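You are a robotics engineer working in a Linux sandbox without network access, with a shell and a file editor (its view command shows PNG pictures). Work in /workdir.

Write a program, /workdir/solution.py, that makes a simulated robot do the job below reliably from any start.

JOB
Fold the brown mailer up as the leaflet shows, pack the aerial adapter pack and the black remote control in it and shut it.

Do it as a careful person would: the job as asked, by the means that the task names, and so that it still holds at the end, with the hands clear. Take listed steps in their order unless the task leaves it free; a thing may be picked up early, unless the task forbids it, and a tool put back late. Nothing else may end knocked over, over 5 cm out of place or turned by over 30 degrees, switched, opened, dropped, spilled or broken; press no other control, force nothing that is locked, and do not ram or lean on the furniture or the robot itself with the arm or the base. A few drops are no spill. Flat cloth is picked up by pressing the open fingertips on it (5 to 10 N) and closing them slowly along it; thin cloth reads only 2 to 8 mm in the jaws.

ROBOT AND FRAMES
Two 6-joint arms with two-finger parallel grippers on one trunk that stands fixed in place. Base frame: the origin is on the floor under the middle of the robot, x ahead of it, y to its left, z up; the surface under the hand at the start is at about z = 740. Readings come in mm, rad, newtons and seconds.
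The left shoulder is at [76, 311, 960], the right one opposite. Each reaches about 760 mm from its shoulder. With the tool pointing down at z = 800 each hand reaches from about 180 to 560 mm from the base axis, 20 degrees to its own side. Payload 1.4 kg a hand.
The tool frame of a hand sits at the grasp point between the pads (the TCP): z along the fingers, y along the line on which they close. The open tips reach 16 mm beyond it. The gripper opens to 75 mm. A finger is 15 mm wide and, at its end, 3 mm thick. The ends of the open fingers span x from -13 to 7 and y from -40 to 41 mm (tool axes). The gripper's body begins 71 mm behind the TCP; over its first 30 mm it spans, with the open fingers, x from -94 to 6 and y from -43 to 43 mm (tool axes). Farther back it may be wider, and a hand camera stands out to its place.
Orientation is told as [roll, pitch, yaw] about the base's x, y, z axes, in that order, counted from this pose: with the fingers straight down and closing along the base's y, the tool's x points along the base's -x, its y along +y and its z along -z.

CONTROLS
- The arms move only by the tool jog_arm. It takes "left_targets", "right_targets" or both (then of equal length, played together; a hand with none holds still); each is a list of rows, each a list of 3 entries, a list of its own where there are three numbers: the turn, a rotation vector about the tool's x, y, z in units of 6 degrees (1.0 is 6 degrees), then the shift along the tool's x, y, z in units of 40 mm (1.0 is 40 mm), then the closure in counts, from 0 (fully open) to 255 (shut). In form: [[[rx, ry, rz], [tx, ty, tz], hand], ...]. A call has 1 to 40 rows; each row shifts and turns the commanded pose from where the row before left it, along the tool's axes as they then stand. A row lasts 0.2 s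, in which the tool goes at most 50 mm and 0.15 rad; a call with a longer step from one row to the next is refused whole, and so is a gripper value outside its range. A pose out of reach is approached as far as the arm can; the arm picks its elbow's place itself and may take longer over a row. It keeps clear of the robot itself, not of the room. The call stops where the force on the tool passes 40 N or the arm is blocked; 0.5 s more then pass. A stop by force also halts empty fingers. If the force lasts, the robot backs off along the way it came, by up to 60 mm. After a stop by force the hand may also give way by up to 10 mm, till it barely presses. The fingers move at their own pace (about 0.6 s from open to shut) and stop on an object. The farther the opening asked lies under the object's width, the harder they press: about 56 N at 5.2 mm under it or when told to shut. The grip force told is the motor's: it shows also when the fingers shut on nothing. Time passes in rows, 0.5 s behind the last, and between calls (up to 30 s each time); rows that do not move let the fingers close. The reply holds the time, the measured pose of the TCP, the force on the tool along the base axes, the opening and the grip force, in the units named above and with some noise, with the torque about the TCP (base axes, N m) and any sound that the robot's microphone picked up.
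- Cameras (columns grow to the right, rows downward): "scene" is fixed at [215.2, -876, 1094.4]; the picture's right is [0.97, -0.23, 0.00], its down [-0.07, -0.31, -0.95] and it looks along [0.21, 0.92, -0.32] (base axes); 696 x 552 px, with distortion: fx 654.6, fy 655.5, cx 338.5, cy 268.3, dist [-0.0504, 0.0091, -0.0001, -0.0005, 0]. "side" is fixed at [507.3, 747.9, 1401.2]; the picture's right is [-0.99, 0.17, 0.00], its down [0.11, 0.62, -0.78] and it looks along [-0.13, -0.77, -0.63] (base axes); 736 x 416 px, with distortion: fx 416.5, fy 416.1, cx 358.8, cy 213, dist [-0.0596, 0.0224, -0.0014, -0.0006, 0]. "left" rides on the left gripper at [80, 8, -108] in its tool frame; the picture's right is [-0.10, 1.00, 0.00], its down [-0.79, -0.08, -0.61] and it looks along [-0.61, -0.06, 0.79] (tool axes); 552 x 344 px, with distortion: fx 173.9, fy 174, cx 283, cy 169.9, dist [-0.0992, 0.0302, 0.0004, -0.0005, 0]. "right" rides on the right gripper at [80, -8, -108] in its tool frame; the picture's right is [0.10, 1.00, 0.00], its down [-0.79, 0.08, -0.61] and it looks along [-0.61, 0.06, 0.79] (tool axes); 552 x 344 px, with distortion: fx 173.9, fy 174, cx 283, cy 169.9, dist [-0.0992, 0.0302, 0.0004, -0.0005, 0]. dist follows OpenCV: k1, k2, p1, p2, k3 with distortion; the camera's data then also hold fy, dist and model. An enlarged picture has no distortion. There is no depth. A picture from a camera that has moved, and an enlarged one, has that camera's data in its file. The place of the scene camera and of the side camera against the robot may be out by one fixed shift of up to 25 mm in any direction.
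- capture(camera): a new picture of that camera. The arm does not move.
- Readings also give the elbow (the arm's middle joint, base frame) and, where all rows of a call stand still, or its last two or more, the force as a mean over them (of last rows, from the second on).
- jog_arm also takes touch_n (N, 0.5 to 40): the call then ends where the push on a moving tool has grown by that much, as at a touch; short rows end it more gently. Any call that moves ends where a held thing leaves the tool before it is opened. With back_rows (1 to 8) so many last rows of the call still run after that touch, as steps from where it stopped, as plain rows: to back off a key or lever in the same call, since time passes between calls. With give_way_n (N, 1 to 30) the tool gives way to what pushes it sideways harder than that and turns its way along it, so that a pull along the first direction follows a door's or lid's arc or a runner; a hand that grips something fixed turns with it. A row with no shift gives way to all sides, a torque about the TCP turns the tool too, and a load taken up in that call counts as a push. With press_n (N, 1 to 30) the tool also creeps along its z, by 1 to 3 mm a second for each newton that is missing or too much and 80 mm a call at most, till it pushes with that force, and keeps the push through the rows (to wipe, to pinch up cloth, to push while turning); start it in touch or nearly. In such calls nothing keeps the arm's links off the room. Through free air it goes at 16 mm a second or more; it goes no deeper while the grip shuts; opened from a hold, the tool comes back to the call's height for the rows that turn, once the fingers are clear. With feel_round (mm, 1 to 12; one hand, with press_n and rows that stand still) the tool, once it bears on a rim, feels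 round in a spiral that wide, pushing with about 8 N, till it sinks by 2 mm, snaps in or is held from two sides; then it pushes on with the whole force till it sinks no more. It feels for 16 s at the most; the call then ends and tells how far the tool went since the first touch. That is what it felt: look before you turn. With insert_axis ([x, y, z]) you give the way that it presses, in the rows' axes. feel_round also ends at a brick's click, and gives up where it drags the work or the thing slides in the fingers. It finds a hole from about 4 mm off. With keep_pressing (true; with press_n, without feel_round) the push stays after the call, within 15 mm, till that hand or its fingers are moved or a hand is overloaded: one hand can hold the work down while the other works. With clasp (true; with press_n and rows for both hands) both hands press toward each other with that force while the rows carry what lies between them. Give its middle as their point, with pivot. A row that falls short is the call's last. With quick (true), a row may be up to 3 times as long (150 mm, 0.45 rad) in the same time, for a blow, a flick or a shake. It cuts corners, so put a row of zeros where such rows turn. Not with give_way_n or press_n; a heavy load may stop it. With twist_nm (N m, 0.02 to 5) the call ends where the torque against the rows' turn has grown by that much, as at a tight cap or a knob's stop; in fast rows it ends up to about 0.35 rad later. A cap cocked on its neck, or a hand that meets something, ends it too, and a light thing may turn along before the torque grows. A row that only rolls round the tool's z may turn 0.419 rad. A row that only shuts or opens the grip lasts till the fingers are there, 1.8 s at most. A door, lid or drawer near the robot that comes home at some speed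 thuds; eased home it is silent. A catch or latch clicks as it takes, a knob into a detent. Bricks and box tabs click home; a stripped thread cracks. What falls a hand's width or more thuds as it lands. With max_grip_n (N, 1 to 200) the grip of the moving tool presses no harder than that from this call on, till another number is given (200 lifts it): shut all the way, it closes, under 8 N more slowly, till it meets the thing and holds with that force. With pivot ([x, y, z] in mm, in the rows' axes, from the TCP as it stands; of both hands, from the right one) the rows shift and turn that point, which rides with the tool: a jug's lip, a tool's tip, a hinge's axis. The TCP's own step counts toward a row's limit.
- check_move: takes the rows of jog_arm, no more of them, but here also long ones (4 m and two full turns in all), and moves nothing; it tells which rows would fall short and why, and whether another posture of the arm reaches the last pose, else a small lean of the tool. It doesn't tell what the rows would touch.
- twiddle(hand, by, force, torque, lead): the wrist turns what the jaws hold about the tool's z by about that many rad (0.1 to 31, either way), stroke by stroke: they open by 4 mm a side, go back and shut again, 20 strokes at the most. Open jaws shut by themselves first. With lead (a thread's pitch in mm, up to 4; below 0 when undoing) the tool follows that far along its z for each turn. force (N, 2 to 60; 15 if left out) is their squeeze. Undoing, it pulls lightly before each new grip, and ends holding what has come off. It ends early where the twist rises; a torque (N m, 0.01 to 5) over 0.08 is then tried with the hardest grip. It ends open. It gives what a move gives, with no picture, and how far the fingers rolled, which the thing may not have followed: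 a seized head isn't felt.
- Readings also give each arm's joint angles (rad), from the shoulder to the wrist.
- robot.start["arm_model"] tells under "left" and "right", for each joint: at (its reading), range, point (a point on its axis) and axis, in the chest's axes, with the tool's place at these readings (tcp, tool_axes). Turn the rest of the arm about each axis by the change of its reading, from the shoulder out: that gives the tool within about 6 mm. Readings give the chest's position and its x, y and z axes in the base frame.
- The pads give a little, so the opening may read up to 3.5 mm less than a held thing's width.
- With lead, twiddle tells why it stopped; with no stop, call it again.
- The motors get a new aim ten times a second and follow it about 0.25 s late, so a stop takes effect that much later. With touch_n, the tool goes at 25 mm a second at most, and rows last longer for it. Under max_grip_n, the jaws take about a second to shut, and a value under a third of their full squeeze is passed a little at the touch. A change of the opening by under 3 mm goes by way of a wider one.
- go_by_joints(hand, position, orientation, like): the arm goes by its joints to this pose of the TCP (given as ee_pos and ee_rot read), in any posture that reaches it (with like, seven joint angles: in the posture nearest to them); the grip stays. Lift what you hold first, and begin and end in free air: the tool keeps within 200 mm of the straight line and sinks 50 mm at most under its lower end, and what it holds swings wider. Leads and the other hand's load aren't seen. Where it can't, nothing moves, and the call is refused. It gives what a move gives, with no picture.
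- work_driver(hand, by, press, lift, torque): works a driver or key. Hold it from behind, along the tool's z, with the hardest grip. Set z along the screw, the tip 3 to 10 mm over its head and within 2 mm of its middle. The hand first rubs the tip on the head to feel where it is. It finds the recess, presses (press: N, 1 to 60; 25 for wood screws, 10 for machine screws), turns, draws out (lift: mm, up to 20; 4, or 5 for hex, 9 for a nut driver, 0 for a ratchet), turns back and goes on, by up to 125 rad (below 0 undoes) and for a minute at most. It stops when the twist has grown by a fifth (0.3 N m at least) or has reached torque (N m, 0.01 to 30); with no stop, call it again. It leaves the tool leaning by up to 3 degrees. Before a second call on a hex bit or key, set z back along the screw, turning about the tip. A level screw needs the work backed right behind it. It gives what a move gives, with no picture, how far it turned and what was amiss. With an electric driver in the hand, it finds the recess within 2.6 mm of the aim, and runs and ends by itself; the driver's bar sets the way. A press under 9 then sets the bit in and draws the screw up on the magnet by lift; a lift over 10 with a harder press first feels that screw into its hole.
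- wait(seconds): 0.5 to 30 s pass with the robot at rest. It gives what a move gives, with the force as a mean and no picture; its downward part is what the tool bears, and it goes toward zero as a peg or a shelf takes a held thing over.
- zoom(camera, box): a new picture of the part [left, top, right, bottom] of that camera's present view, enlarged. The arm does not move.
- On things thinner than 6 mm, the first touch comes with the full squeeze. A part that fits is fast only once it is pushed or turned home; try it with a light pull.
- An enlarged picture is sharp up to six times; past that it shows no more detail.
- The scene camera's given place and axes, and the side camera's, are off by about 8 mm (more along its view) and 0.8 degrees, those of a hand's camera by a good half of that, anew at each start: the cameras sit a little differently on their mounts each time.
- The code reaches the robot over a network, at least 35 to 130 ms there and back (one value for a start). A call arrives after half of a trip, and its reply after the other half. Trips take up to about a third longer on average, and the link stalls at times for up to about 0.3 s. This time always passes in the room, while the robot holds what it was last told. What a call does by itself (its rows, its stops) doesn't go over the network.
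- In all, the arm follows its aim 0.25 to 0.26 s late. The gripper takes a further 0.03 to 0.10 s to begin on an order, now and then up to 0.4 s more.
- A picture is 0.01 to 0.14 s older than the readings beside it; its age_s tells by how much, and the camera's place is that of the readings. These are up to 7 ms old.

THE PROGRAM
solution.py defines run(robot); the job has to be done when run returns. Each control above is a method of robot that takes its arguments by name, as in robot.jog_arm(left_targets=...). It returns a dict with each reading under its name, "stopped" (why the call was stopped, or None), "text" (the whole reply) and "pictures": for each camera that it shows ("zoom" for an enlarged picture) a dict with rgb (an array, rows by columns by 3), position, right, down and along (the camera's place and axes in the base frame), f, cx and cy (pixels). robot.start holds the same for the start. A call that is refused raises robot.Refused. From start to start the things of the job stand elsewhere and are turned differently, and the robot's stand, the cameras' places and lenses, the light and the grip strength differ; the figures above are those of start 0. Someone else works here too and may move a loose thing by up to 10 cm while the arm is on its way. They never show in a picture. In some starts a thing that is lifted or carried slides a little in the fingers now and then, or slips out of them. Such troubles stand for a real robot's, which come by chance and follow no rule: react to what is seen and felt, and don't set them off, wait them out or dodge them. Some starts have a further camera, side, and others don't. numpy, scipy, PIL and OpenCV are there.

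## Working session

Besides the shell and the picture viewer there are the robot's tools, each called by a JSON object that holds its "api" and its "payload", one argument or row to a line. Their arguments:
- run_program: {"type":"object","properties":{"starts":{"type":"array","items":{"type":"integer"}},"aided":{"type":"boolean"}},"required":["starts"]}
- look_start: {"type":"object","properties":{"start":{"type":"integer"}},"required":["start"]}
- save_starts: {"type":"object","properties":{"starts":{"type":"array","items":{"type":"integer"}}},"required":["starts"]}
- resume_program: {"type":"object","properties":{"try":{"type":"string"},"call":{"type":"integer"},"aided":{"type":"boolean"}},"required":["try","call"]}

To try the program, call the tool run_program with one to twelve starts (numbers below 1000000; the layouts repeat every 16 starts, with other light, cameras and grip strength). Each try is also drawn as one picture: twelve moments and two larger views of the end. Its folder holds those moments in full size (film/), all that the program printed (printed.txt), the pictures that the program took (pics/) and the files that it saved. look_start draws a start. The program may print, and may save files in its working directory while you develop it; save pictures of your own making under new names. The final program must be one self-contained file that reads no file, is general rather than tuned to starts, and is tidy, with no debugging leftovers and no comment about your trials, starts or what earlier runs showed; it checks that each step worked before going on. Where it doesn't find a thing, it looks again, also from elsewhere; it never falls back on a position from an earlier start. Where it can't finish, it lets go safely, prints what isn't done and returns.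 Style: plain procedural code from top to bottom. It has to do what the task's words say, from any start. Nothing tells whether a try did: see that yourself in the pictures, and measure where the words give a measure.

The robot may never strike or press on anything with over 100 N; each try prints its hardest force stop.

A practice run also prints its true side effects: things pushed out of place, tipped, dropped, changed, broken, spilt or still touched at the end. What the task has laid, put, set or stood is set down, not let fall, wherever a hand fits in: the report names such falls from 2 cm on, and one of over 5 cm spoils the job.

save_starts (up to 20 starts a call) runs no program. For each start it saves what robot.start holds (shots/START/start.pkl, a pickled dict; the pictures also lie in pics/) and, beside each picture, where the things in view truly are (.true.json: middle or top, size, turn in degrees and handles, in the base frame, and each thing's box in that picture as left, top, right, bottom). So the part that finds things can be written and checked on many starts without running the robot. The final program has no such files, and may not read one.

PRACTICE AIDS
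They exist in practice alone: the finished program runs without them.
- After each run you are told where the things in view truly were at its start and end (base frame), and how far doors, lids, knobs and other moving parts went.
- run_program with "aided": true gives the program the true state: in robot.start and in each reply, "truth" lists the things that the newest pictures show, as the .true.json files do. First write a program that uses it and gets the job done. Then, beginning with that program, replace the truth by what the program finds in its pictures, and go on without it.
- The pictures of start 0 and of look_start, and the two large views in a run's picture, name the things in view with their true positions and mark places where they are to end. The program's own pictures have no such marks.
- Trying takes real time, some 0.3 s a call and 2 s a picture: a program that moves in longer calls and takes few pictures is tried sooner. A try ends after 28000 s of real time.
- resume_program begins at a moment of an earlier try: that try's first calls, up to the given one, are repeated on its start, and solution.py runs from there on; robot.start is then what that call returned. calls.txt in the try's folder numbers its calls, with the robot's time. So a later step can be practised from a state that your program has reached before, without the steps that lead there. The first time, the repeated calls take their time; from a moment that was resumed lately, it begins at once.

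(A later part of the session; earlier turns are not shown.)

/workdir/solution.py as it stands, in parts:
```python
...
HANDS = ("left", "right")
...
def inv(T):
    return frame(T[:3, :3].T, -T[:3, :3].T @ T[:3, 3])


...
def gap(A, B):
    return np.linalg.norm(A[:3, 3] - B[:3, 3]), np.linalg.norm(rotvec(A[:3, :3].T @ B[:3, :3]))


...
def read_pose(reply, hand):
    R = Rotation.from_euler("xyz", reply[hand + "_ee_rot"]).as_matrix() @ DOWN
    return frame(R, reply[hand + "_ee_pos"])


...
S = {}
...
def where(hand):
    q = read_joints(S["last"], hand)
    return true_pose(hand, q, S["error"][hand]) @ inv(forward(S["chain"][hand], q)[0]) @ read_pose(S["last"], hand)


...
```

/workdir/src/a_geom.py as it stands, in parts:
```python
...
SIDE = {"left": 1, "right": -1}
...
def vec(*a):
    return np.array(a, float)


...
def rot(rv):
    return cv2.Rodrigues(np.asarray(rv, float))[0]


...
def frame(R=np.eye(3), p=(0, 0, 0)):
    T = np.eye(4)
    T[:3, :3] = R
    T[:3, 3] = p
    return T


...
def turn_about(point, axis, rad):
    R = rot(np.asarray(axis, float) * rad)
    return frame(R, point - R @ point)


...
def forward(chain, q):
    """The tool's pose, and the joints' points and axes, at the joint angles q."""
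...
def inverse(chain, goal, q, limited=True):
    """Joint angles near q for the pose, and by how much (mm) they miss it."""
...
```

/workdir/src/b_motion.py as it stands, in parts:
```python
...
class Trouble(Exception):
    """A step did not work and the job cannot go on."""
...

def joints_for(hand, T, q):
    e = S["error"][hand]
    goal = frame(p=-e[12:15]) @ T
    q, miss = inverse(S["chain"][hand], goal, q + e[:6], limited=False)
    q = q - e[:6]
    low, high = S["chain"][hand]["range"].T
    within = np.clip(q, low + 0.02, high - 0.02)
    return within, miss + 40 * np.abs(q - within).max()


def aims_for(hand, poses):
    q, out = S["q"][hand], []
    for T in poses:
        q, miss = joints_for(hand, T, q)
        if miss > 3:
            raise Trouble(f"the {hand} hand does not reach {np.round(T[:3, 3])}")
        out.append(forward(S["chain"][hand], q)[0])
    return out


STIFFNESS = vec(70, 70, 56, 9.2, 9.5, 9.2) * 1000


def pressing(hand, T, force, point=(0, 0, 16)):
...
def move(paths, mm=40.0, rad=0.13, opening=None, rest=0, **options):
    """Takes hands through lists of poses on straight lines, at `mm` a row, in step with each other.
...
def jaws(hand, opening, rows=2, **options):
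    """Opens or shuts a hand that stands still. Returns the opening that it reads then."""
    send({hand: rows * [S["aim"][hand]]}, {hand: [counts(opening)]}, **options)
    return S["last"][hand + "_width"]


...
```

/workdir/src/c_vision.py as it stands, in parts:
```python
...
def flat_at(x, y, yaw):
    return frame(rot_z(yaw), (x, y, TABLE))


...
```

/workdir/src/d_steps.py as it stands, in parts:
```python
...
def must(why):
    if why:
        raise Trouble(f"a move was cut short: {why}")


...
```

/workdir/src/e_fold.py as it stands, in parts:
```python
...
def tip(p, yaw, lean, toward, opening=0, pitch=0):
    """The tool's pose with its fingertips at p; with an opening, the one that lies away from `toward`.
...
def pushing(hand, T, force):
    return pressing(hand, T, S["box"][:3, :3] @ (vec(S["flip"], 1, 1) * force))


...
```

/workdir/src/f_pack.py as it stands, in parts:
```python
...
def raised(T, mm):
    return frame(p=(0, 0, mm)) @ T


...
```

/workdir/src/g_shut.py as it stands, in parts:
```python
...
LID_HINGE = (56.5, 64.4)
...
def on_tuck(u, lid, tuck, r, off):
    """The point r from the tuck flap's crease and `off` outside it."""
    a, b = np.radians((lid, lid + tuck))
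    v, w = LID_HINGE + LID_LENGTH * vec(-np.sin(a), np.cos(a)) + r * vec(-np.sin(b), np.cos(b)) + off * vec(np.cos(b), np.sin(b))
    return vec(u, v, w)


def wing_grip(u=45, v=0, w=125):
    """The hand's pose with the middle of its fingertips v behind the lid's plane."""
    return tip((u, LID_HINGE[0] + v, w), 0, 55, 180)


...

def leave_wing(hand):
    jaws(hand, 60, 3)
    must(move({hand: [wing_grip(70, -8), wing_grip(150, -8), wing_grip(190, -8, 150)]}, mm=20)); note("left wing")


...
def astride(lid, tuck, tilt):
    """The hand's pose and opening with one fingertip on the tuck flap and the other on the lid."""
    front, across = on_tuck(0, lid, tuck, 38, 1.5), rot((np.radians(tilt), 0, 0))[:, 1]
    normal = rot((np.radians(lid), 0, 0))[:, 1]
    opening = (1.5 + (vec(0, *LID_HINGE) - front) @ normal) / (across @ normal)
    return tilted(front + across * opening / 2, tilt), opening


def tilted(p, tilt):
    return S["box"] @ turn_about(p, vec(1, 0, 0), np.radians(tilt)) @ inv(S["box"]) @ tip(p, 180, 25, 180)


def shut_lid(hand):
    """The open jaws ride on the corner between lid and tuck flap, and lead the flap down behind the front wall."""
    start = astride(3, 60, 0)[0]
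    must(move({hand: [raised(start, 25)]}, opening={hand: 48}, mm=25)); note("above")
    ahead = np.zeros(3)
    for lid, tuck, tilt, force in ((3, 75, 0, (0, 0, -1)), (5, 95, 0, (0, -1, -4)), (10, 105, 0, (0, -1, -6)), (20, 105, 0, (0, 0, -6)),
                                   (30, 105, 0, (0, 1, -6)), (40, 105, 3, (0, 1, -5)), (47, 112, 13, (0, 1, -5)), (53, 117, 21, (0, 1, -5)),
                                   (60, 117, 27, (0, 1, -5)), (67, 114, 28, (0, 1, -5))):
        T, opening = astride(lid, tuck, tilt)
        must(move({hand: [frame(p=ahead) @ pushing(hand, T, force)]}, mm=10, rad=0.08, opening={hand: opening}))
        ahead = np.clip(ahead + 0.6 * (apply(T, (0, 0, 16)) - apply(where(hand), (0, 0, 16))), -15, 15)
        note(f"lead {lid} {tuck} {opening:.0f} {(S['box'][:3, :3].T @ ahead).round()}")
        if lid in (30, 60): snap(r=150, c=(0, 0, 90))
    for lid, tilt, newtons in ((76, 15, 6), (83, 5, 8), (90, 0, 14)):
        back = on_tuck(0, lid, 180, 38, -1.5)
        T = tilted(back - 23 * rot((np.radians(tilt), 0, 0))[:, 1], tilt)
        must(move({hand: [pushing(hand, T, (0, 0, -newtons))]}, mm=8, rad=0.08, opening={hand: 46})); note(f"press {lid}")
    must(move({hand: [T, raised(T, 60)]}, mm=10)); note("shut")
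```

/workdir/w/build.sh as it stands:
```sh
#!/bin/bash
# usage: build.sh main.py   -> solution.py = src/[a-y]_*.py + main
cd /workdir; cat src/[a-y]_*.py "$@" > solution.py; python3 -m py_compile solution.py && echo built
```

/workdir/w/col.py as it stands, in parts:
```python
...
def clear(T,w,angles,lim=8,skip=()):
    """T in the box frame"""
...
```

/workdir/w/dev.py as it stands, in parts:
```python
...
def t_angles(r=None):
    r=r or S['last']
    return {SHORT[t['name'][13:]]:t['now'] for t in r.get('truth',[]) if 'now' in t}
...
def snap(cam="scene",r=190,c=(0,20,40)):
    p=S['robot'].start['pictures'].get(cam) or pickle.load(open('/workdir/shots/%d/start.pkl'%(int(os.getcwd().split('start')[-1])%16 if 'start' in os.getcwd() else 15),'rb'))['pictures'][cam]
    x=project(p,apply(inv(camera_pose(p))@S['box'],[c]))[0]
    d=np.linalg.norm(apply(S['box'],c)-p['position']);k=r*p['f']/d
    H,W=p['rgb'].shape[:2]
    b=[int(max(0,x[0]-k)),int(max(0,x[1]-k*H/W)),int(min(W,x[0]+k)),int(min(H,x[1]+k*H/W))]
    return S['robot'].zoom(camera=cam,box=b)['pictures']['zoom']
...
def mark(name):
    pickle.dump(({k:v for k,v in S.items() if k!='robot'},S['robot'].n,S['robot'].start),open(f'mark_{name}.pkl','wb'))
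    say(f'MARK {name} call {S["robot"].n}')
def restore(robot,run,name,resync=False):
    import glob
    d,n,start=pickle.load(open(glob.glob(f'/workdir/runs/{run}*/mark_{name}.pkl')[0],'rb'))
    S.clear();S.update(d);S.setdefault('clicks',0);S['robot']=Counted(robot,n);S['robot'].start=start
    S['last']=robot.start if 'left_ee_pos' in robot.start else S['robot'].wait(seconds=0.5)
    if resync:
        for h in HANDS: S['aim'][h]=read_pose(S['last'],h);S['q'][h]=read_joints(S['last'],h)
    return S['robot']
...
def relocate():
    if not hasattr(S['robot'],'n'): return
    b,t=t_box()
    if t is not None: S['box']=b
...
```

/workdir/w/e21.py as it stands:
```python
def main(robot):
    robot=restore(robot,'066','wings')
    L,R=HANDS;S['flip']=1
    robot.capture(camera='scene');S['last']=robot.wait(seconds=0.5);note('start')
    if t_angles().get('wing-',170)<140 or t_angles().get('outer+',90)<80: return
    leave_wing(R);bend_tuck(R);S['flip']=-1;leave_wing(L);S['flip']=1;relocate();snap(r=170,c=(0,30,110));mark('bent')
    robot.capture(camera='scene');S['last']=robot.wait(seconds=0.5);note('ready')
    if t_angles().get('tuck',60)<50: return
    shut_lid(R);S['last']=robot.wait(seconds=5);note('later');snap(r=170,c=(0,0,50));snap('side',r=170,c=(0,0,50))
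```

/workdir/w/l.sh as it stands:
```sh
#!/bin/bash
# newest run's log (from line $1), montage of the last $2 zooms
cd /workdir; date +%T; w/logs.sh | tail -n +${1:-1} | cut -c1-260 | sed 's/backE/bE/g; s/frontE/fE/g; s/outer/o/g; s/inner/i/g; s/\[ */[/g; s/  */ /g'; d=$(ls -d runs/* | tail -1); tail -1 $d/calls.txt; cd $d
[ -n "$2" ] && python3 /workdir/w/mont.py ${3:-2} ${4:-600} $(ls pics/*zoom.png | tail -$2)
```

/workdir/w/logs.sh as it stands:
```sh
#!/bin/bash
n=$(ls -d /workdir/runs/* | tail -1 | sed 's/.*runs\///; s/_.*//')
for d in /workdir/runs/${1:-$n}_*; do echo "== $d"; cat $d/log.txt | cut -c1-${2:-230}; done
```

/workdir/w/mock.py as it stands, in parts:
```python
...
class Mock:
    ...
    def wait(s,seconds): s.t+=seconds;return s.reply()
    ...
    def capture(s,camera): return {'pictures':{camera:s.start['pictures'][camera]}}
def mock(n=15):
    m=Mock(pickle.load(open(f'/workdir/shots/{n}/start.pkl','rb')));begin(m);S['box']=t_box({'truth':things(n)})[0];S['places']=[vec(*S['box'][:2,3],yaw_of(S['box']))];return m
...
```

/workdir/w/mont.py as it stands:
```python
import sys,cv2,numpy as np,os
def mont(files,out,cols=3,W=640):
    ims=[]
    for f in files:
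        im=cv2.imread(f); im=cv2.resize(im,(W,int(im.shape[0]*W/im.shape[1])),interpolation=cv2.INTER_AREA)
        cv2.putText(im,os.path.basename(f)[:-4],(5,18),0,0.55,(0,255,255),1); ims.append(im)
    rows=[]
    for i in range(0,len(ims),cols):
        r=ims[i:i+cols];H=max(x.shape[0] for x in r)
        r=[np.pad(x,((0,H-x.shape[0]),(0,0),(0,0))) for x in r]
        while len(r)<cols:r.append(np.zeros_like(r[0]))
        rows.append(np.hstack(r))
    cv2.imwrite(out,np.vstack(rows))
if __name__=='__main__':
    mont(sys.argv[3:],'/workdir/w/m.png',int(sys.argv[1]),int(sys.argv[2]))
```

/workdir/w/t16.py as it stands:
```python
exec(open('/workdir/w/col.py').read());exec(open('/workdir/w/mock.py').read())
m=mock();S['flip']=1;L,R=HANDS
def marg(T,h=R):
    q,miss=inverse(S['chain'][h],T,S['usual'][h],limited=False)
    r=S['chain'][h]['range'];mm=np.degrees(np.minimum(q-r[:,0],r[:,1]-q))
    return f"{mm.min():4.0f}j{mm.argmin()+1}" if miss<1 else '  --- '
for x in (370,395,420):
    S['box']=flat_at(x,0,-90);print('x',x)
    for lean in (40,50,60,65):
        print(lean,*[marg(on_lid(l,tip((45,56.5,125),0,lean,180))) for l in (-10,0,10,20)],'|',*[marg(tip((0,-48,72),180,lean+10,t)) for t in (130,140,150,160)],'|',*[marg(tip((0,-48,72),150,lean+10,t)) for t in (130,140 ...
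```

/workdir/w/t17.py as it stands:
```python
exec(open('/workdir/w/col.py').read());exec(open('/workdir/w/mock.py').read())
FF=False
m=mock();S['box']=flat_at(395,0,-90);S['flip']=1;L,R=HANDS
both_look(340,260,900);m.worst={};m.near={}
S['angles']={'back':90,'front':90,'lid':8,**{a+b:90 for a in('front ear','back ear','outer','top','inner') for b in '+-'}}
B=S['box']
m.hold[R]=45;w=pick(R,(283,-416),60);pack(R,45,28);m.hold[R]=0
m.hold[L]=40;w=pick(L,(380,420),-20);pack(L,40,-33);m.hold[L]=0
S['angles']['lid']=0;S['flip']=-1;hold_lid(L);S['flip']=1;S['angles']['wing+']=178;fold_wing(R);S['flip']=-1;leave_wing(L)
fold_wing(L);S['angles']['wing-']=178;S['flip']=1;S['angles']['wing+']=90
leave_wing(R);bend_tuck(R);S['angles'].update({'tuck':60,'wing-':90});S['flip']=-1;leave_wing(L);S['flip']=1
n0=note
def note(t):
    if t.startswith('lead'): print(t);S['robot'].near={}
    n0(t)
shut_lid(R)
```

```bash
cd /workdir && cat > w/t18.py <<'E'
exec(open('/workdir/w/col.py').read())
import glob
for run,name in (('066','wings'),('069','bent')):
    d,n,start=pickle.load(open(glob.glob(f'/workdir/runs/{run}*/mark_{name}.pkl')[0],'rb'))
    S.clear();S.update(d)
    for h in HANDS:
        print(run,h,np.degrees(S['q'][h]).round(),'aim-read',gap(S['aim'][h],read_pose(S['last'],h)), np.degrees(S['chain'][h]['range']).round().tolist())
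        print((inv(S['box'])@where(h)).round(2))
E
python3 w/t18.py; head -20 w/col.py; diff <(sed -n '/^def bend_tuck/,/^def astride/p' runs/069_start15/solution.py) <(sed -n '/^def bend_tuck/,/^def astride/p' runs/068*/solution.py); cat runs/068*/log.txt | cut -c1-200 | head -20
```

```text
066 left [ 13.  41. 103.  18.  37. 112.] aim-read (np.float64(7.284678217444009), np.float64(0.017429042324819732)) [[-148.0, 173.0], [-88.0, 118.0], [2.0, 175.0], [-88.0, 88.0], [2.0, 178.0], [-118.0, 118.0]]
[[  0.6  -0.    0.8 -51.7]
 [ -0.   -1.   -0.   53.7]
 [  0.8  -0.   -0.6 132.1]
 [  0.    0.    0.    1. ]]
066 right [ 10.  43.  97.  29.  34. 106.] aim-read (np.float64(6.851861833421716), np.float64(0.025188569201216524)) [[-148.0, 173.0], [-88.0, 118.0], [2.0, 175.0], [-88.0, 88.0], [2.0, 178.0], [-118.0, 118.0]]
[[ -0.6  -0.   -0.8  52.8]
 [ -0.    1.   -0.   52.8]
 [  0.8   0.   -0.6 132.1]
 [  0.    0.    0.    1. ]]
069 left [-9. 40. 95. 55. 36. 76.] aim-read (np.float64(1.415054654974403), np.float64(0.005252725813745761)) [[-148.0, 173.0], [-88.0, 118.0], [2.0, 175.0], [-88.0, 88.0], [2.0, 178.0], [-118.0, 118.0]]
[[   0.6    0.     0.8 -191.2]
 [   0.    -1.     0.    36.7]
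 [   0.8   -0.    -0.6  158.3]
 [   0.     0.     0.     1. ]]
069 right [ 15.  26.  90.  36.  27. -56.] aim-read (np.float64(2.009811316313402), np.float64(0.007930926577517273)) [[-148.0, 173.0], [-88.0, 118.0], [2.0, 175.0], [-88.0, 88.0], [2.0, 178.0], [-118.0, 118.0]]
[[  0.4   0.   -0.9  56. ]
 [  0.   -1.   -0.   44.4]
 [ -0.9   0.   -0.4 225.9]
 [  0.    0.    0.    1. ]]
# offline clearance / reach helper
import pickle,sys,glob
for f in sorted(glob.glob('/workdir/src/[a-y]_*.py')): exec(open(f).read())
exec(open('/workdir/w/dev.py').read())
class R0: start=pickle.load(open('/workdir/shots/15/start.pkl','rb'))
begin(R0)
def boxpts(x,y,z,d=6):
    g=np.array(np.meshgrid(*[np.linspace(a,b,max(2,int(abs(b-a)/d)+1)) for a,b in (x,y,z)])).reshape(3,-1).T
    return g
def hand_parts(w):
    P={}
    for s,n in ((1,'f+'),(-1,'f-')):
        pts=[]
        for z in np.r_[16:-57:-3,-57:-72:-5]:
            t=np.interp(-z,[-16,12,54,71],[3,7.5,26,26]);xf=np.interp(-z,[-16,57],[-5.5,-90])
            for x in np.linspace(xf,6.5,max(3,int((6.5-xf)/4))):
                for y in (0,t/2,t): pts.append((x,s*(w/2+y),z))
        P[n]=np.array(pts)
    P['body']=boxpts((-94,6),(-43,43),(-92,-71))
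    a=np.radians(np.arange(0,360,15))
2,4c2,9
<     """Creases the tuck flap, pushing as hard as it takes, while the other hand holds the lid."""
<     def crease():
<         return vec(30, apply(inv(S["box"]) @ where(OTHER[hand]), (40, 0, -10))[1] + 2, LID_HINGE[1] + LID_LENGTH)
---
>     """Creases the tuck flap while the other hand holds the lid."""
>     def at(lid, tuck, off=5, u=35):
>         given = apply(inv(S["box"]) @ where(OTHER[hand]), (40, 0, -10))[1] + 2 - LID_HINGE[0]
>         return tip(on_tuck(u, lid, tuck, 42, off) + (0, given, 0), 180, 65, 180)
>     over = [tip((200, 40, 170), yaw, 60, 180) for yaw in (0, 90, 180)]
>     must(move({hand: over + [at(0, 0, 25, 120), at(0, 0, 25)]}, opening={hand: 0})); note("behind tuck")
>     lead_tuck(hand, at, [(0, t) for t in (10, 25, 45, 65, 85, 102, 115)], 22)
>     must(move({hand: [at(0, t) for t in (105, 85, 65, 50)] + [at(0, 50, 25)]}, mm=15)); note("tuck bent")
6,20d10
<     def at(angle, off=5, newtons=0):
<         R = rot((np.radians(angle), 0, 0))
<         return pushing(hand, tip(crease() + R @ (0, off, 38), 180, 65, 180), R @ (0, -newtons, 0))
<     over = [tip((200, 40, 170), yaw, 60, 180) for yaw in (0, 90, 180)] + [tip((120, 85, 212), 180, 65, 180)]
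<     must(move({hand: over + [at(0, 25)]}, opening={hand: 0})); note("behind tuck")
<     angle, newtons = 0, 6
<     for _ in range(14):
<         aim = min(angle + 18, 114)
<         must(move({hand: [at(aim, 5, newtons)]}, mm=12))
<         _, v, w = apply(inv(S["box"]) @ where(hand), (0, 0, 16)) - crease()
<         angle = np.degrees(np.arctan2(-v, w)) + 7; note(f"tuck {angle:.0f} r {np.hypot(v, w):.0f} {newtons:.1f}")
<         if angle > 106:
<             break
<         newtons += np.clip((aim - angle) / 8, -1, 1.5)
<     must(move({hand: [at(a) for a in (100, 80, 60, 45)] + [at(45, 25)]}, mm=15)); note("tuck bent")
21a12,25
> def tuck_in(folder, holder):
>     """A fingertip leads the tuck flap behind the front wall while the other hand backs the mailer."""
>     def at(lid, tuck, off=4):
>         lean, toward = np.interp(lid + tuck, (70, 170), (48, 63)), np.interp(lid + tuck, (70, 170), (180, 142))
>         return tip(on_tuck(0, lid, tuck, 32, off), 175, lean, toward)
>     S["flip"] *= -1
>     back = [tip(p, 90, lean, 186) for p, lean in (((190, 80, 110), 45), ((140, 88, 40), 55), ((0, 88, 40), 64), ((0, 62, 40), 64))]
>     S["flip"] *= -1
>     must(move({holder: back[:3]}, opening={holder: 0}, mm=30))
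>     must(move({holder: back[3:], folder: [at(0, 60, 25)]}, mm=12)); note("backed")
>     lead_tuck(folder, at, ((0, 65), (9, 72), (18, 80), (27, 88), (36, 98), (45, 108), (53, 116), (60, 120), (66, 120), (72, 116), (77, 110)), 2)
>     snap(r=150, c=(0, 0, 70))
>     must(move({folder: [at(75, 105), at(75, 105, 25), tip((0, -85, 150), 180, 50, 160)]}, mm=15)); note("led")
>     must(move({holder: back[2::-1]}, mm=25))
23c27,140
< def astride(lid, tuck, tilt):
---
> 
> def press_lid(hand):
>     def at(w):
>         return tip((0, -35, w), 150, 30, 170)
>     must(move({hand: [at(150), at(110)]}, mm=25))
>     must(move({hand: [at(68), pushing(hand, at(66), (0, 0, -10))]}, mm=8, rest=5)); note("pressed")
>     must(move({hand: [at(70), at(150)]}, mm=20)); note("shut")
> 
> # ---- dev helpers
> import pickle, time, os
> np.set_printoptions(precision=1, suppress=True, linewidth=200)
> SHORT={'front wall':'front','back wall':'back','lid':'lid','tuck flap':'tuck'}
> for a_,b_ in (('right','+'),('left','-')):
>     SHORT.update({a_+' front ear':'front ear'+b_,a_+' back ear':'back ear'+b_,a_+' outer wall':'outer'+b_,a_+' wall top':'top'+b_,a_+' inner wall':'inner'+b_,a_+' lid wing':'wing'+b_})
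> def t_angles(r=None):
>     r=r or S['last']
>     return {SHORT[t['name'][13:]]:t['now'] for t in r.get('truth',[]) if 'now' in t}
> def t_box(r=None):
>     r=r or S['last']
>     for t in r.get('truth',[]):
>         if t['name']=='brown mailer': return frame(rot_z(t['yaw']),[t['centre'][0],t['centre'][1],740]),t
>     return None,None
> def snap(cam="scene",r=190,c=(0,20,40)):
>     p=S['robot'].start['pictures'].get(cam) or pickle.load(open('/workdir/shots/%d/start.pkl'%(int(os.getcwd().split('start')[-1])%16 if 'start' in os.getcwd() else 15),'rb'))['pictures'][cam]
>     x=project(p,apply(inv(camera_pose(p))@S['box'],[c]))[0]
>     d=np.linalg.norm(apply(S['box'],c)-p['position']);k=r*p['f']/d
>     H,W=p['rgb'].shape[:2]
>     b=[int(max(0,x[0]-k)),int(max(0,x[1]-k*H/W)),int(min(W,x[0]+k)),int(min(H,x[1]+k*H/W))]
>     return S['robot'].zoom(camera=cam,box=b)['pictures']['zoom']
> class Counted:
>     def __init__(s,robot,n=0): s.r=robot;s.n=n;s.start=robot.start;s.Refused=robot.Refused
>     def __getattr__(s,k):
>         def f(**a):
>             s.n+=1
>             return getattr(s.r,k)(**a)
>         return f
> def mark(name):
>     pickle.dump(({k:v for k,v in S.items() if k!='robot'},S['robot'].n,S['robot'].start),open(f'mark_{name}.pkl','wb'))
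>     say(f'MARK {name} call {S["robot"].n}')
> def restore(robot,run,name,resync=False):
>     import glob
>     d,n,start=pickle.load(open(glob.glob(f'/workdir/runs/{run}*/mark_{name}.pkl')[0],'rb'))
>     S.clear();S.update(d);S.setdefault('clicks',0);S['robot']=Counted(robot,n);S['robot'].start=start
>     S['last']=robot.start if 'left_ee_pos' in robot.start else S['robot'].wait(seconds=0.5)
>     if resync:
>         for h in HANDS: S['aim'][h]=read_pose(S['last'],h);S['q'][h]=read_joints(S['last'],h)
>     return S['robot']
> LOG=[]
> PREV={}
> def note(t,want=None):
>     r=S['last'];B=S['box'];o=f"{t} t={r['time_s']:.0f}"
>     if r['stopped']:o+=' STOP '+str(r['stopped'])[:90]
>     for k,v in r.items():
>         if 'out of reach' in k or 'sound' in k or 'hear' in k: o+=f' [{k[:25]}: {v}]'
>     for h in HANDS:
>         w=inv(B)@where(h)
>         if h in PREV and gap(PREV[h],where(h))[0]<2.5 and abs(PREV[h+'w']-r[h+'_width'])<1: continue
>         PREV[h]=where(h);PREV[h+'w']=r[h+'_width']
>         o+=f" {h[0].upper()}{np.round(apply(w,(0,0,16))).astype(int)}F{np.round(np.array(r[h+'_wrist_force'])@B[:3,:3]).astype(int)}w{r[h+'_width']:.0f}g{r[h+'_finger_force']:.0f}".replace('  ',' ').replace('[ ','[')
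>     b,t=t_box()
>     if t:
>         D=inv(B)@b
>         o+=f" off{D[0,3]:.0f},{D[1,3]:.0f},{yaw_of(D):.0f},z{t['centre'][2]-741:.0f},t{t.get('tilt')} "+' '.join(f"{k.replace(' ear','E')}={v:.0f}" for k,v in sorted(t_angles().items()) if abs(v-PREV.get(k,0))>1.5);PREV.update({k:v for k,v in t_angles().items() if abs(v-PREV.get(k,0))>1.5})
>     if want is not None: D=inv(want)@B;o+=f" vs wanted {D[0,3]:.0f},{D[1,3]:.0f},{yaw_of(D):.0f}"
>     say(o)
> def say(*a):
>     with open('log.txt','a') as f: print(*a,file=f)
> def run(robot):
>     import traceback
>     try: main(robot)
>     except Exception as e:
>         say(traceback.format_exc()[-700:])
>         try: note('fail');snap()
>         except Exception: pass
>     S['log']=[]
>     mark('end')
> def close_up(hand,P,k=40):
>     """zoom of the hand's camera on the base-frame point P"""
>     if 'cam' not in S: S['cam']={}
>     if hand not in S['cam']: S['cam'][hand]={a:b for a,b in look(hand).items() if a in('f','fy','cx','cy','dist','mount')}
>     p=dict(S['cam'][hand],hand=hand,q=read_joints(S['last'],hand));x=project(p,apply(inv(camera_at(p,S['error'][hand])),[P]))[0]
>     return S['robot'].zoom(camera=hand,box=[int(max(0,x[0]-k)),int(max(0,x[1]-k*.62)),int(min(552,x[0]+k)),int(min(344,x[1]+k*.62))])
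> def relocate():
>     if not hasattr(S['robot'],'n'): return
>     b,t=t_box()
>     if t is not None: S['box']=b
> def brief(t,names,hand=None):
>     r=S['last'];B=S['box'];a=t_angles();o=t+' '+' '.join(f"{n}={a.get(n,np.nan):.0f}" for n in names)
>     if r['stopped']:o+=' STOP '+str(r['stopped'])[:60]
>     for k,v in r.items():
>         if 'out of reach' in k or 'sound' in k or 'hear' in k: o+=f' [{k[:25]}: {v}]'
>     for h in ([hand] if hand else HANDS):
>         o+=f" {h[0].upper()}{np.round(apply(inv(B)@where(h),(0,0,16))).astype(int)}F{np.round(np.array(r[h+'_wrist_force'])@B[:3,:3]).astype(int)}w{r[h+'_width']:.0f}"
>     b,t=t_box()
>     if t: D=inv(B)@b;o+=f" off{D[0,3]:.0f},{D[1,3]:.0f},{yaw_of(D):.0f},t{t.get('tilt')}"
>     say(o)
> def t_thing(name):
>     for cam in ('side','scene'):
>         for t in S['robot'].capture(camera=cam).get('truth',[]):
>             if name in t['name']: return vec(*t['centre'][:2]),(t['yaw']+90*(t['size'][1]>t['size'][0])+90)%180-90,t
> def absolute():
>     for h in HANDS:
>         A=S['aim'][h];q=np.array(S['last'][h+'_joint angles'])
>         try: S['last']=S['robot'].go_by_joints(hand=h,position=A[:3,3].tolist(),orientation=Rotation.from_matrix(A[:3,:3]@DOWN).as_euler('xyz').tolist(),like=q.tolist())
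>         except Exception as e: say('absolute',h,str(e)[:200])
> def main(robot):
>     robot=restore(robot,'066','wings')
>     L,R=HANDS;S['flip']=1
>     robot.capture(camera='scene');S['last']=robot.wait(seconds=0.5);note('start')
>     if t_angles().get('wing-',170)<140 or t_angles().get('outer+',90)<80: return
>     leave_wing(R);bend_tuck(R);S['flip']=-1;leave_wing(L);S['flip']=1;relocate();snap(r=170,c=(0,30,110));mark('bent')
>     robot.capture(camera='scene');S['last']=robot.wait(seconds=0.5);note('ready')
>     if t_angles().get('tuck',60)<35: return
>     tuck_in(R,L);robot.capture(camera='scene');press_lid(R);snap(r=170,c=(0,0,50));snap('side',r=170,c=(0,0,50))
start t=512 L[-38 52 121]F[3 1 0]w9g56 R[39 52 123]F[-1 0 0]w7g56 off-5,-8,0,z1,t0 back=84 backE+=90 backE-=90 inner+=91 inner-=100 lid=6 outer+=90 top+=88 top-=80 wing+=172 wing-=172
left wing t=516 L[-44 56 120]F[0 1 0]w9g56 R[190 49 153]F[-2 -2 1]w60g0 off-11,-4,2,z1,t0 front=90 outer-=90 wing+=104
behind tuck t=523 R[37 84 213]F[1 2 0]w0g43 off-10,-4,2,z1,t0 
lead 0 10 [ -5. -16.   2.] 1 t=526 L[-42 51 121]F[0 -1 0]w9g56 R[38 49 214]F[1 3 0]w0g43 off-9,-7,0,z1,t0 lid=8 tuck=9
lead 0 25 [ -7. -20.   5.] 0 t=526 R[38 45 213]F[2 4 0]w0g43 off-10,-9,-1,z1,t0 tuck=11
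lead 0 45 [-10. -33.  12.] 1 t=528 L[-42 48 120]F[-1 -3 0]w9g56 R[37 27 208]F[3 4 3]w0g43 off-11,-11,-2,z1,t0 lid=9 tuck=27
lead 0 65 [ -1. -47.  31.] 2 t=531 L[-41 44 120]F[-2 -2 0]w9g56 R[32 16 197]F[0 7 4]w0g43 off-11,-14,-3,z0,t0 tuck=40
lead 0 85 [ 1.  0. -2.] 3 t=536 L[-44 51 120]F[0 0 -1]w9g56 R[35 11 180]F[-1 -2 -2]w0g43 off-10,-8,2,z1,t0 lid=6
lead 0 102 [ 1. -4. -0.] 0 t=536 R[34 13 176]F[0 -1 1]w0g43 off-10,-7,2,z1,t0 
lead 0 115 [ 2. -7. -0.] 0 t=537 R[34 13 164]F[0 -1 0]w0g43 off-10,-7,3,z1,t0 tuck=39
tuck bent t=539 R[35 33 218]F[-1 -3 0]w0g43 off-10,-6,3,z1,t0 tuck=23
left wing t=543 L[-188  44 145]F[1 -1 0]w61g0 off-11,5,0,z0,t0 lid=4 tuck=37 wing-=96
MARK bent call 221
ready t=544 off0,0,0,z1,t0 
backed t=551 L[-3 65 36]F[0 2 0]w0g43 R[0 38 214]F[2 -4 -1]w0g43 off-4,-3,0,z2,t1 lid=0
lead 0 65 [ 1. -3. -3.] 0 t=552 R[-1 27 194]F[0 1 1]w0g43 off-3,-5,1,z4,t3 tuck=50
lead 9 72 [ 2. -4. -1.] 0 t=553 R[-1 11 182]F[-1 2 1]w0g43 off-3,-5,1,z2,t1 lid=3
lead 18 80 [-1. -1. -1.] 0 t=554 R[3 -9 164]F[-1 2 0]w0g43 off-3,-5,1,z0,t0 lid=5
lead 27 88 [ 0.  1. -0.] 0 t=555 R[-1 -22 151]F[0 2 0]w0g42 off-3,-5,1,z0,t0 
lead 36 98 [0. 1. 0.] 0 t=556 R[0 -34 134]F[0 -1 -1]w0g43 off-3,-5,1,z0,t0 
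```

```bash
cd /workdir && python3 - <<'E'
s=open('src/b_motion.py').read()
a=s.index('def joints_for');b=s.index('STIFFNESS =')
s=s[:a]+'''def joints_for(hand, T, q):
    """The joint readings near q at which the tool stands at T, and by how much (mm) they miss it."""
    e = S["error"][hand]
    q, miss = inverse(S["chain"][hand], frame(p=-e[12:15]) @ T, q + e[:6], limited=False)
    return q - e[:6], miss


def within_range(hand, q):
    low, high = S["chain"][hand]["range"].T
    return np.clip(q, low + 0.02, high - 0.02)


def aims_for(hand, poses):
    q, out = S["q"][hand], []
    for T in poses:
        q, miss = joints_for(hand, T, q)
        if miss + 40 * np.abs(q - within_range(hand, q)).max() > 3:
            raise Trouble(f"the {hand} hand does not reach {np.round(T[:3, 3])}")
        out.append(forward(S["chain"][hand], within_range(hand, q))[0])
    return out


'''+s[b:]
open('src/b_motion.py','w').write(s)
E
grep -n "joints_for" src/*.py w/t16.py w/e*.py | cut -c1-170; w/build.sh w/dev.py w/e21.py
```

```text
src/b_motion.py:40:def joints_for(hand, T, q):
src/b_motion.py:55:        q, miss = joints_for(hand, T, q)
src/b_motion.py:67:    q = joints_for(hand, T, S["q"][hand])[0]
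built
```

{"api": "resume_program", "payload": {
  "try": "066_start15",
  "call": 229,
  "aided": true
}}

```text
start 15: the program ran to its end; ended at 539 s after 18 calls; force stops 0; side effects: kit box flap is still touched; picture: runs/070_start15/film.png
truly, at the start (base frame, mm): brown mailer middle [297.0, -20.0, 741.0], turned -88.0 degrees; aerial adapter pack middle [283.0, -416.0, 750.0], turned 65.0 degrees; brown mailer inside top [301.0, -20.0, 743.0], turned -88.0 degrees; black remote control middle [354.0, 287.0, 749.0], turned -84.0 degrees; brown mailer right inner wall middle [306.0, -214.0, 741.0], turned to 0.0 degrees (shut 90.0, open 0.0); brown mailer right wall top middle [304.0, -179.0, 741.0], turned to 0.0 degrees (shut 90.0, open 0.0); brown mailer right outer wall middle [303.0, -145.0, 741.0], turned to -0.0 degrees (shut 90.0, open 0.0); brown mailer left outer wall middle [292.0, 105.0, 741.0], turned to -0.0 degrees (shut 90.0, open 0.0); brown mailer left wall top middle [290.0, 140.0, 741.0], turned to 0.0 degrees (shut 90.0, open 0.0); brown mailer right back ear middle [389.0, -131.0, 741.0], turned to 0.0 degrees (shut 90.0, open 0.0); brown mailer left back ear middle [379.0, 99.0, 741.0], turned to 0.0 degrees (shut 90.0, open 0.0); brown mailer left inner wall middle [289.0, 174.0, 741.0], turned to 0.0 degrees (shut 90.0, open 0.0); brown mailer right front ear middle [216.0, -138.0, 741.0], turned to -0.0 degrees (shut 90.0, open 0.0); brown mailer left front ear middle [206.0, 91.0, 741.0], turned to -0.0 degrees (shut 90.0, open 0.0); brown mailer back wall middle [385.0, -16.0, 741.0], turned to -0.0 degrees (shut 90.0, open 0.0); brown mailer left lid wing middle [467.0, 93.0, 741.0], turned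 to 0.0 degrees (shut 90.0, open 0.0)
truly, at the end (base frame, mm): brown mailer middle [419.0, 3.0, 742.0], turned -85.0 degrees; aerial adapter pack middle [421.0, -33.0, 753.0], turned 9.0 degrees; brown mailer inside top [423.0, 3.0, 743.0], turned -85.0 degrees; black remote control middle [412.0, 30.0, 752.0], turned -85.0 degrees; brown mailer tuck flap middle [469.0, 8.0, 937.0], turned to 34.7 degrees (shut 90.0, open 0.0); brown mailer right lid wing middle [468.0, -69.0, 860.0], turned to 103.4 degrees (shut 90.0, open 0.0); brown mailer left lid wing middle [453.0, 83.0, 860.0], turned to 103.5 degrees (shut 90.0, open 0.0); brown mailer lid middle [483.0, 9.0, 859.0], turned to 3.6 degrees (shut 90.0, open 0.0); brown mailer left wall top middle [410.0, 93.0, 805.0], turned to 79.5 degrees (shut 90.0, open 0.0); brown mailer left back ear middle [444.0, 96.0, 774.0], turned to 89.5 degrees (shut 90.0, open 0.0); brown mailer right wall top middle [427.0, -87.0, 805.0], turned to 88.2 degrees (shut 90.0, open 0.0); brown mailer left outer wall middle [410.0, 96.0, 773.0], turned to 89.6 degrees (shut 90.0, open 0.0); brown mailer left inner wall middle [410.0, 89.0, 775.0], turned to 99.7 degrees (shut 90.0, open 0.0); brown mailer left front ear middle [378.0, 90.0, 772.0], turned to 89.5 degrees (shut 90.0, open 0.0); brown mailer right back ear middle [461.0, -83.0, 774.0], turned to 89.5 degrees (shut 90.0, open 0.0); brown mailer right inner wall middle [427.0, -83.0, 774.0], turned to 91.1 degrees (shut 90.0, open 0.0)
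truly, parts that move: brown mailer right inner wall turns from 90 (shut) to 0 (open) degrees: 0 at the start, 0 to 91.1 on the way, 91.1 at the end; brown mailer right wall top turns from 90 (shut) to 0 (open) degrees: 0 at the start, 0 to 88.2 on the way, 88.2 at the end; brown mailer right outer wall turns from 90 (shut) to 0 (open) degrees: -0 at the start, -0 to 89.5 on the way, 89.5 at the end; brown mailer left outer wall turns from 90 (shut) to 0 (open) degrees: -0 at the start, -0 to 89.6 on the way, 89.6 at the end; brown mailer left wall top turns from 90 (shut) to 0 (open) degrees: 0 at the start, 0 to 79.5 on the way, 79.5 at the end; brown mailer right back ear turns from 90 (shut) to 0 (open) degrees: 0 at the start, 0 to 89.5 on the way, 89.5 at the end; brown mailer left back ear turns from 90 (shut) to 0 (open) degrees: 0 at the start, 0 to 89.5 on the way, 89.5 at the end; brown mailer left inner wall turns from 90 (shut) to 0 (open) degrees: 0 at the start, 0 to 99.7 on the way, 99.7 at the end
```

```bash
cd /workdir && w/l.sh 1 5 3 450
```

```text
02:45:22
== /workdir/runs/070_start15
start t=512 L[-38 52 121]F[3 1 0]w9g56 R[39 52 123]F[-1 0 0]w7g56 off-5,-8,0,z1,t0 back=84 bE+=90 bE-=90 i+=91 i-=100 lid=6 o+=90 top+=88 top-=80 wing+=172 wing-=172
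left wing t=516 L[-44 56 120]F[0 1 0]w9g56 R[190 49 153]F[-1 0 0]w60g0 off-11,-4,2,z1,t0 front=90 o-=90 wing+=104
behind tuck t=523 R[32 83 210]F[1 3 0]w0g43 off-10,-4,2,z1,t0 
tuck 28 r 31 6.0 t=525 L[-43 49 120]F[-1 -3 0]w9g56 R[32 38 203]F[0 1 1]w0g43 off-12,-9,-1,z0,t0 lid=9 tuck=14
tuck 37 r 32 5.0 t=526 R[34 32 202]F[0 6 4]w0g43 off-12,-10,-2,z0,t0 tuck=20
tuck 41 r 31 6.1 t=527 R[34 30 200]F[1 5 5]w0g43 off-12,-10,-2,z0,t0 tuck=23
tuck 44 r 30 7.6 t=528 off-12,-10,-2,z0,t0 
tuck 56 r 29 9.1 t=529 R[34 25 193]F[-1 7 8]w0g43 off-12,-10,-2,z0,t0 tuck=38
tuck 105 r 55 9.8 t=530 R[36 -5 167]F[-1 0 5]w0g43 off-11,-10,-1,z1,t1 tuck=101
tuck 138 r 67 8.8 t=531 L[-45 57 120]F[1 1 0]w9g56 R[47 8 130]F[0 -1 2]w0g43 off-11,0,3,z1,t0 lid=7 tuck=49 wing+=105
tuck bent t=534 R[29 42 214]F[1 3 0]w0g43 off-10,0,4,z1,t0 tuck=17 wing+=104
left wing t=538 L[-188 47 149]F[-1 -1 0]w61g0 off-10,10,4,z0,t0 lid=4 tuck=35 wing-=104
MARK bent call 214
ready t=539 off0,0,-0,z1,t0 
MARK end call 216
247 539.2 s wait
```

View /workdir/w/m.png

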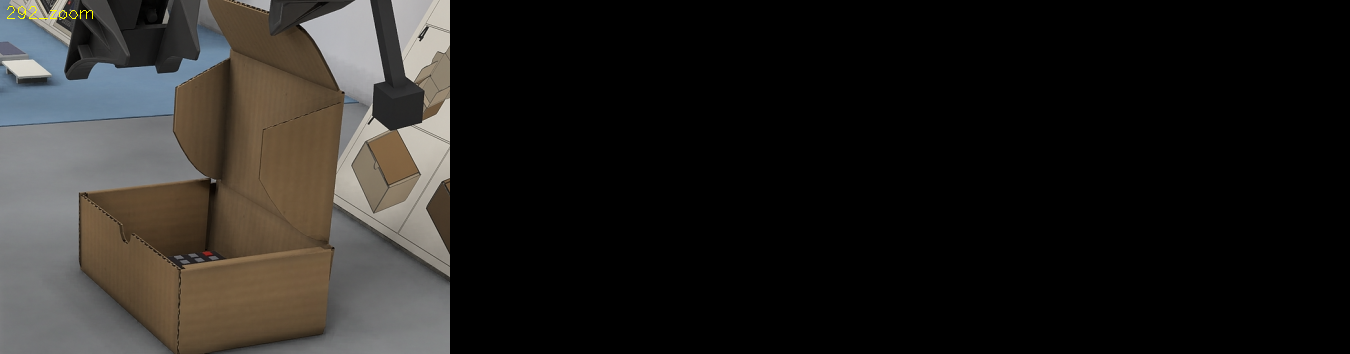

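```bash
cd /workdir && cat > w/t19.py <<'E'
exec(open('/workdir/w/col.py').read());exec(open('/workdir/w/mock.py').read())
m=mock();S['flip']=1;L,R=HANDS
for x in (350,390,420):
  S['box']=flat_at(x,0,-90)
  for yaw in (0,180):
    for lean in (55,65,78):
        T0=tip((55,56.5,174+30),yaw,lean,180);B=S['box']
        q=np.radians([15,26,90,36,27,-56 if yaw else 106]);o=[]
        for a in (0,30,60,90,110,135,150):
            T=B@turn_about(vec(0,56.5,174),vec(1,0,0),np.radians(a))@inv(B)@T0
            q,miss=joints_for(R,T,q);rg=S['chain'][R]['range'];mar=np.degrees(np.minimum(q-rg[:,0],rg[:,1]-q))
            o.append(f"{a}:j{mar.argmin()+1}={mar.min():.0f}"+('!' if miss>1 else '')+f"/x{forward(S['chain'][R],q)[1][4,0]:.0f}")
        print(x,yaw,lean,*o)
E
python3 w/t19.py
```

```text
350 0 55 0:j6=8/x444 30:j6=11/x385 60:j6=18/x336 90:j4=-16/x308 110:j4=-41/x304 135:j4=-60/x315 150:j4=-67/x329
350 0 65 0:j6=5/x443 30:j6=10/x400 60:j6=18/x362 90:j4=-10/x339 110:j4=-32/x334 135:j4=-51/x338 150:j4=-60/x346
350 0 78 0:j6=-11/x437 30:j6=1/x416 60:j6=14/x396 90:j4=-2/x382 110:j4=-17/x376 135:j4=-33/x372 150:j4=-42/x372
350 180 55 0:j5=37/x440 30:j3=41/x344 60:j3=16/x270 90:j4=-28/x236 110:j4=-54/x239 135:j4=-65/x269 150:j4=-67/x299
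350 180 65 0:j5=27/x439 30:j5=37/x355 60:j3=17/x290 90:j4=-25/x260 110:j4=-49/x262 135:j4=-61/x287 150:j4=-64/x311
350 180 78 0:j5=15/x434 30:j5=21/x369 60:j3=20/x319 90:j4=-18/x296 110:j4=-37/x297 135:j4=-49/x315 150:j4=-52/x334
390 0 55 0:j6=10/x484 30:j6=13/x426 60:j6=19/x376 90:j4=-8/x348 110:j4=-32/x344 135:j4=-52/x355 150:j4=-59/x368
390 0 65 0:j6=7/x484 30:j6=11/x441 60:j6=19/x403 90:j4=-2/x379 110:j4=-23/x374 135:j4=-43/x378 150:j4=-52/x385
390 0 78 0:j6=-8/x479 30:j6=3/x457 60:j6=15/x437 90:j4=5/x422 110:j4=-10/x415 135:j4=-27/x412 150:j4=-35/x411
390 180 55 0:j5=37/x481 30:j5=47/x385 60:j3=24/x311 90:j4=-18/x276 110:j4=-45/x279 135:j4=-58/x308 150:j4=-60/x337
390 180 65 0:j5=27/x480 30:j5=35/x396 60:j3=25/x330 90:j4=-16/x300 110:j4=-39/x301 135:j4=-53/x326 150:j4=-56/x350
390 180 78 0:j5=14/x475 30:j5=20/x410 60:j5=24/x360 90:j4=-10/x336 110:j4=-28/x336 135:j4=-41/x354 150:j4=-45/x372
420 0 55 0:j6=12/x514 30:j6=14/x456 60:j6=20/x407 90:j4=-2/x378 110:j4=-26/x374 135:j4=-46/x384 150:j4=-53/x398
420 0 65 0:j6=9/x514 30:j6=12/x471 60:j6=19/x433 90:j4=3/x409 110:j4=-18/x403 135:j4=-38/x407 150:j4=-47/x415
420 0 78 0:j6=-6/x510 30:j6=4/x488 60:j6=16/x467 90:j4=10/x452 110:j4=-5/x445 135:j4=-22/x441 150:j4=-30/x441
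420 180 55 0:j5=36/x512 30:j5=46/x416 60:j3=30/x341 90:j4=-12/x306 110:j4=-38/x308 135:j4=-52/x337 150:j4=-55/x366
420 180 65 0:j5=26/x511 30:j5=34/x427 60:j3=32/x361 90:j4=-10/x330 110:j4=-33/x331 135:j4=-47/x355 150:j4=-51/x379
420 180 78 0:j5=14/x506 30:j5=19/x441 60:j5=22/x390 90:j4=-4/x366 110:j4=-22/x366 135:j4=-35/x384 150:j4=-39/x401
```

```bash
cd /workdir && python3 - <<'E'
s=open('src/g_shut.py').read()
a=s.index('def leave_wing');b=s.index('def astride')
s=s[:a]+'''def leaning(T, lid):
    """The pose T, carried along as the lid leans forward by this angle."""
    return S["box"] @ turn_about(vec(0, *LID_HINGE), vec(1, 0, 0), np.radians(lid)) @ inv(S["box"]) @ T


def leave_wing(hand, lid=0):
    jaws(hand, 60 - 0.9 * lid, 3)
    must(move({hand: [leaning(T, lid) for T in (wing_grip(70, -8 + lid / 6), wing_grip(150, -8 + lid / 6, 125 + lid / 3), wing_grip(190, -8, 150))]}, mm=20)); note("left wing")


def lean_lid(lid):
    """Both hands, pinching the lid, turn it forward and bear down so that the mailer stays on the table."""
    paths = {}
    for hand in HANDS:
        S["flip"] = -SIDE[hand]
        paths[hand] = [pushing(hand, leaning(wing_grip(45), a), (0, 0, -4)) for a in np.linspace(0, lid, 6)]
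    must(move(paths, mm=10, rad=0.08)); note("leaned")


def bend_tuck(hand, lid):
    """Creases the tuck flap from above while the other hand holds the leaning lid."""
    def at(tuck, off=5, newtons=0):
        return pushing(hand, tilted(on_tuck(25, lid, tuck, 38, off), 0), rot((np.radians(lid + tuck), 0, 0)) @ (0, -newtons, 0))
    over = [tip((200, -20, 170), yaw, 45, 180) for yaw in (0, 90, 180)] + [tip((120, -45, 200), 180, 30, 180)]
    must(move({hand: over + [at(0, 25)]}, opening={hand: 0})); note("above tuck")
    for part in ((0, 15, 30), (45, 60), (75, 90), (102, 114)):
        must(move({hand: [at(a, 5, 3) for a in part]}, mm=10, rest=2)); note(f"tuck {part[-1]}")
    snap(r=150, c=(0, 0, 90))
    must(move({hand: [at(a) for a in (100, 80, 60, 45)] + [at(45, 25), at(20, 45)]}, mm=15)); note("tuck bent")


'''+s[b:]
a=s.index('def tilted');b=s.index('def shut_lid')
s=s[:b]+'''def shut_lid(hand):
    """The open jaws ride on the corner between lid and tuck flap, and lead the flap down behind the front wall."""
    start = astride(27, 60, 0)[0]
    must(move({hand: [raised(start, 35)]}, opening={hand: 48}, mm=25)); note("above")
    ahead = np.zeros(3)
    for lid, tuck, tilt, force in ((27, 70, 0, (0, 0, -1)), (33, 90, 0, (0, 0, -3)), (40, 105, 3, (0, 1, -4)), (47, 112, 13, (0, 1, -4)), (53, 117, 21, (0, 1, -4)),
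                                   (60, 117, 27, (0, 1, -4)), (67, 114, 28, (0, 1, -4))):
'''+s[s.index('        T, opening = astride(lid, tuck, tilt)'):]
s=s.replace('if lid in (30, 60): snap','if lid in (47, 60): snap')
open('src/g_shut.py','w').write(s)
E
cat > w/e22.py <<'E'
def main(robot):
    robot=restore(robot,'066','wings')
    L,R=HANDS;S['flip']=1
    robot.capture(camera='scene');S['last']=robot.wait(seconds=0.5);note('start')
    lean_lid(45);S['flip']=1;leave_wing(R,45);bend_tuck(R,45);S['flip']=-1;leave_wing(L,45);S['flip']=1;relocate();snap(r=170,c=(0,30,110));mark('bent')
    robot.capture(camera='scene');S['last']=robot.wait(seconds=0.5);note('ready')
    if t_angles().get('tuck',60)<45: return
    shut_lid(R);S['last']=robot.wait(seconds=5);note('later');snap(r=170,c=(0,0,50));snap('side',r=170,c=(0,0,50))
E
python3 - <<'E'
s=open('/workdir/w/t17.py').read()
a=s.index("leave_wing(R);bend_tuck(R)");b=s.index("n0=note")
s=s[:a]+"lean_lid(45);S['angles']['lid']=45;S['flip']=1;leave_wing(R,45);bend_tuck(R,45);S['angles'].update({'tuck':60,'wing-':90});S['flip']=-1;leave_wing(L,45);S['flip']=1\n"+s[b:]
open('/workdir/w/t17.py','w').write(s)
E
python3 w/t17.py | tail -22 | cut -c1-220; w/build.sh w/dev.py w/e22.py
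```

```text
   wing free t=96 l.body/tuck=17 l.fin/tuck=4
   swept t=99 jl6=6 l.arm/wing-=10 l.body/wing-=2
   squeezed t=102 jl6=6 l.arm/wing-=10 l.body/wing-=2 l.fin/lid=0 l.fin/wing-=-1 l.tip/lid=-1 l.tip/wing-=0
   leaned t=105 jl6=8 jr6=8 l.fin/lid=-1 l.fin/wing-=-1 l.tip/lid=-1 l.tip/wing-=-1 r.fin/lid=-1 r.fin/wing+=-1 r.tip/lid=-1 r.tip/wing+=-1
   left wing t=108 r.fin/lid=9 r.fin/wing+=0 r.tip/lid=8 r.tip/wing+=-1
   tuck 30 t=119 r.fin/tuck=4 r.tip/tuck=0
   tuck 60 t=121 r.fin/tuck=0 r.tip/tuck=0
   tuck 90 t=123 r.body/tuck=15 r.fin/tuck=-1 r.tip/tuck=1
   tuck 114 t=124 r.body/tuck=6 r.fin/tuck=-1 r.tip/tuck=4
   tuck bent t=126 r.body/tuck=13 r.fin/tuck=0 r.tip/tuck=-1
   left wing t=130 l.fin/lid=9 l.fin/wing-=0 l.tip/lid=8 l.tip/wing-=1
lead 27 70 41 [-0.  0.  0.]
lead 33 90 47 [-0.  0.  0.]
lead 40 105 48 [-0.  0.  0.]
lead 47 112 45 [-0.  0.  0.]
lead 53 117 42 [-0.  0.  0.]
lead 60 117 43 [-0.  0.  0.]
lead 67 114 47 [-0.  0.  0.]
   press 76 t=140 r.body/tuck=12 r.fin/lid=-1 r.fin/tuck=-1 r.tip/front=7
   press 83 t=142 r.body/lid=10 r.body/tuck=8 r.fin/lid=-1 r.fin/tuck=-1 r.tip/front=7
   press 90 t=143 r.body/lid=4 r.body/tuck=3 r.fin/lid=-1 r.fin/tuck=0 r.tip/front=5
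   shut t=145 r.body/lid=4 r.body/tuck=3 r.fin/lid=-1 r.fin/tuck=-1 r.tip/front=5 r.tip/lid=0 r.tip/tuck=0
built
```

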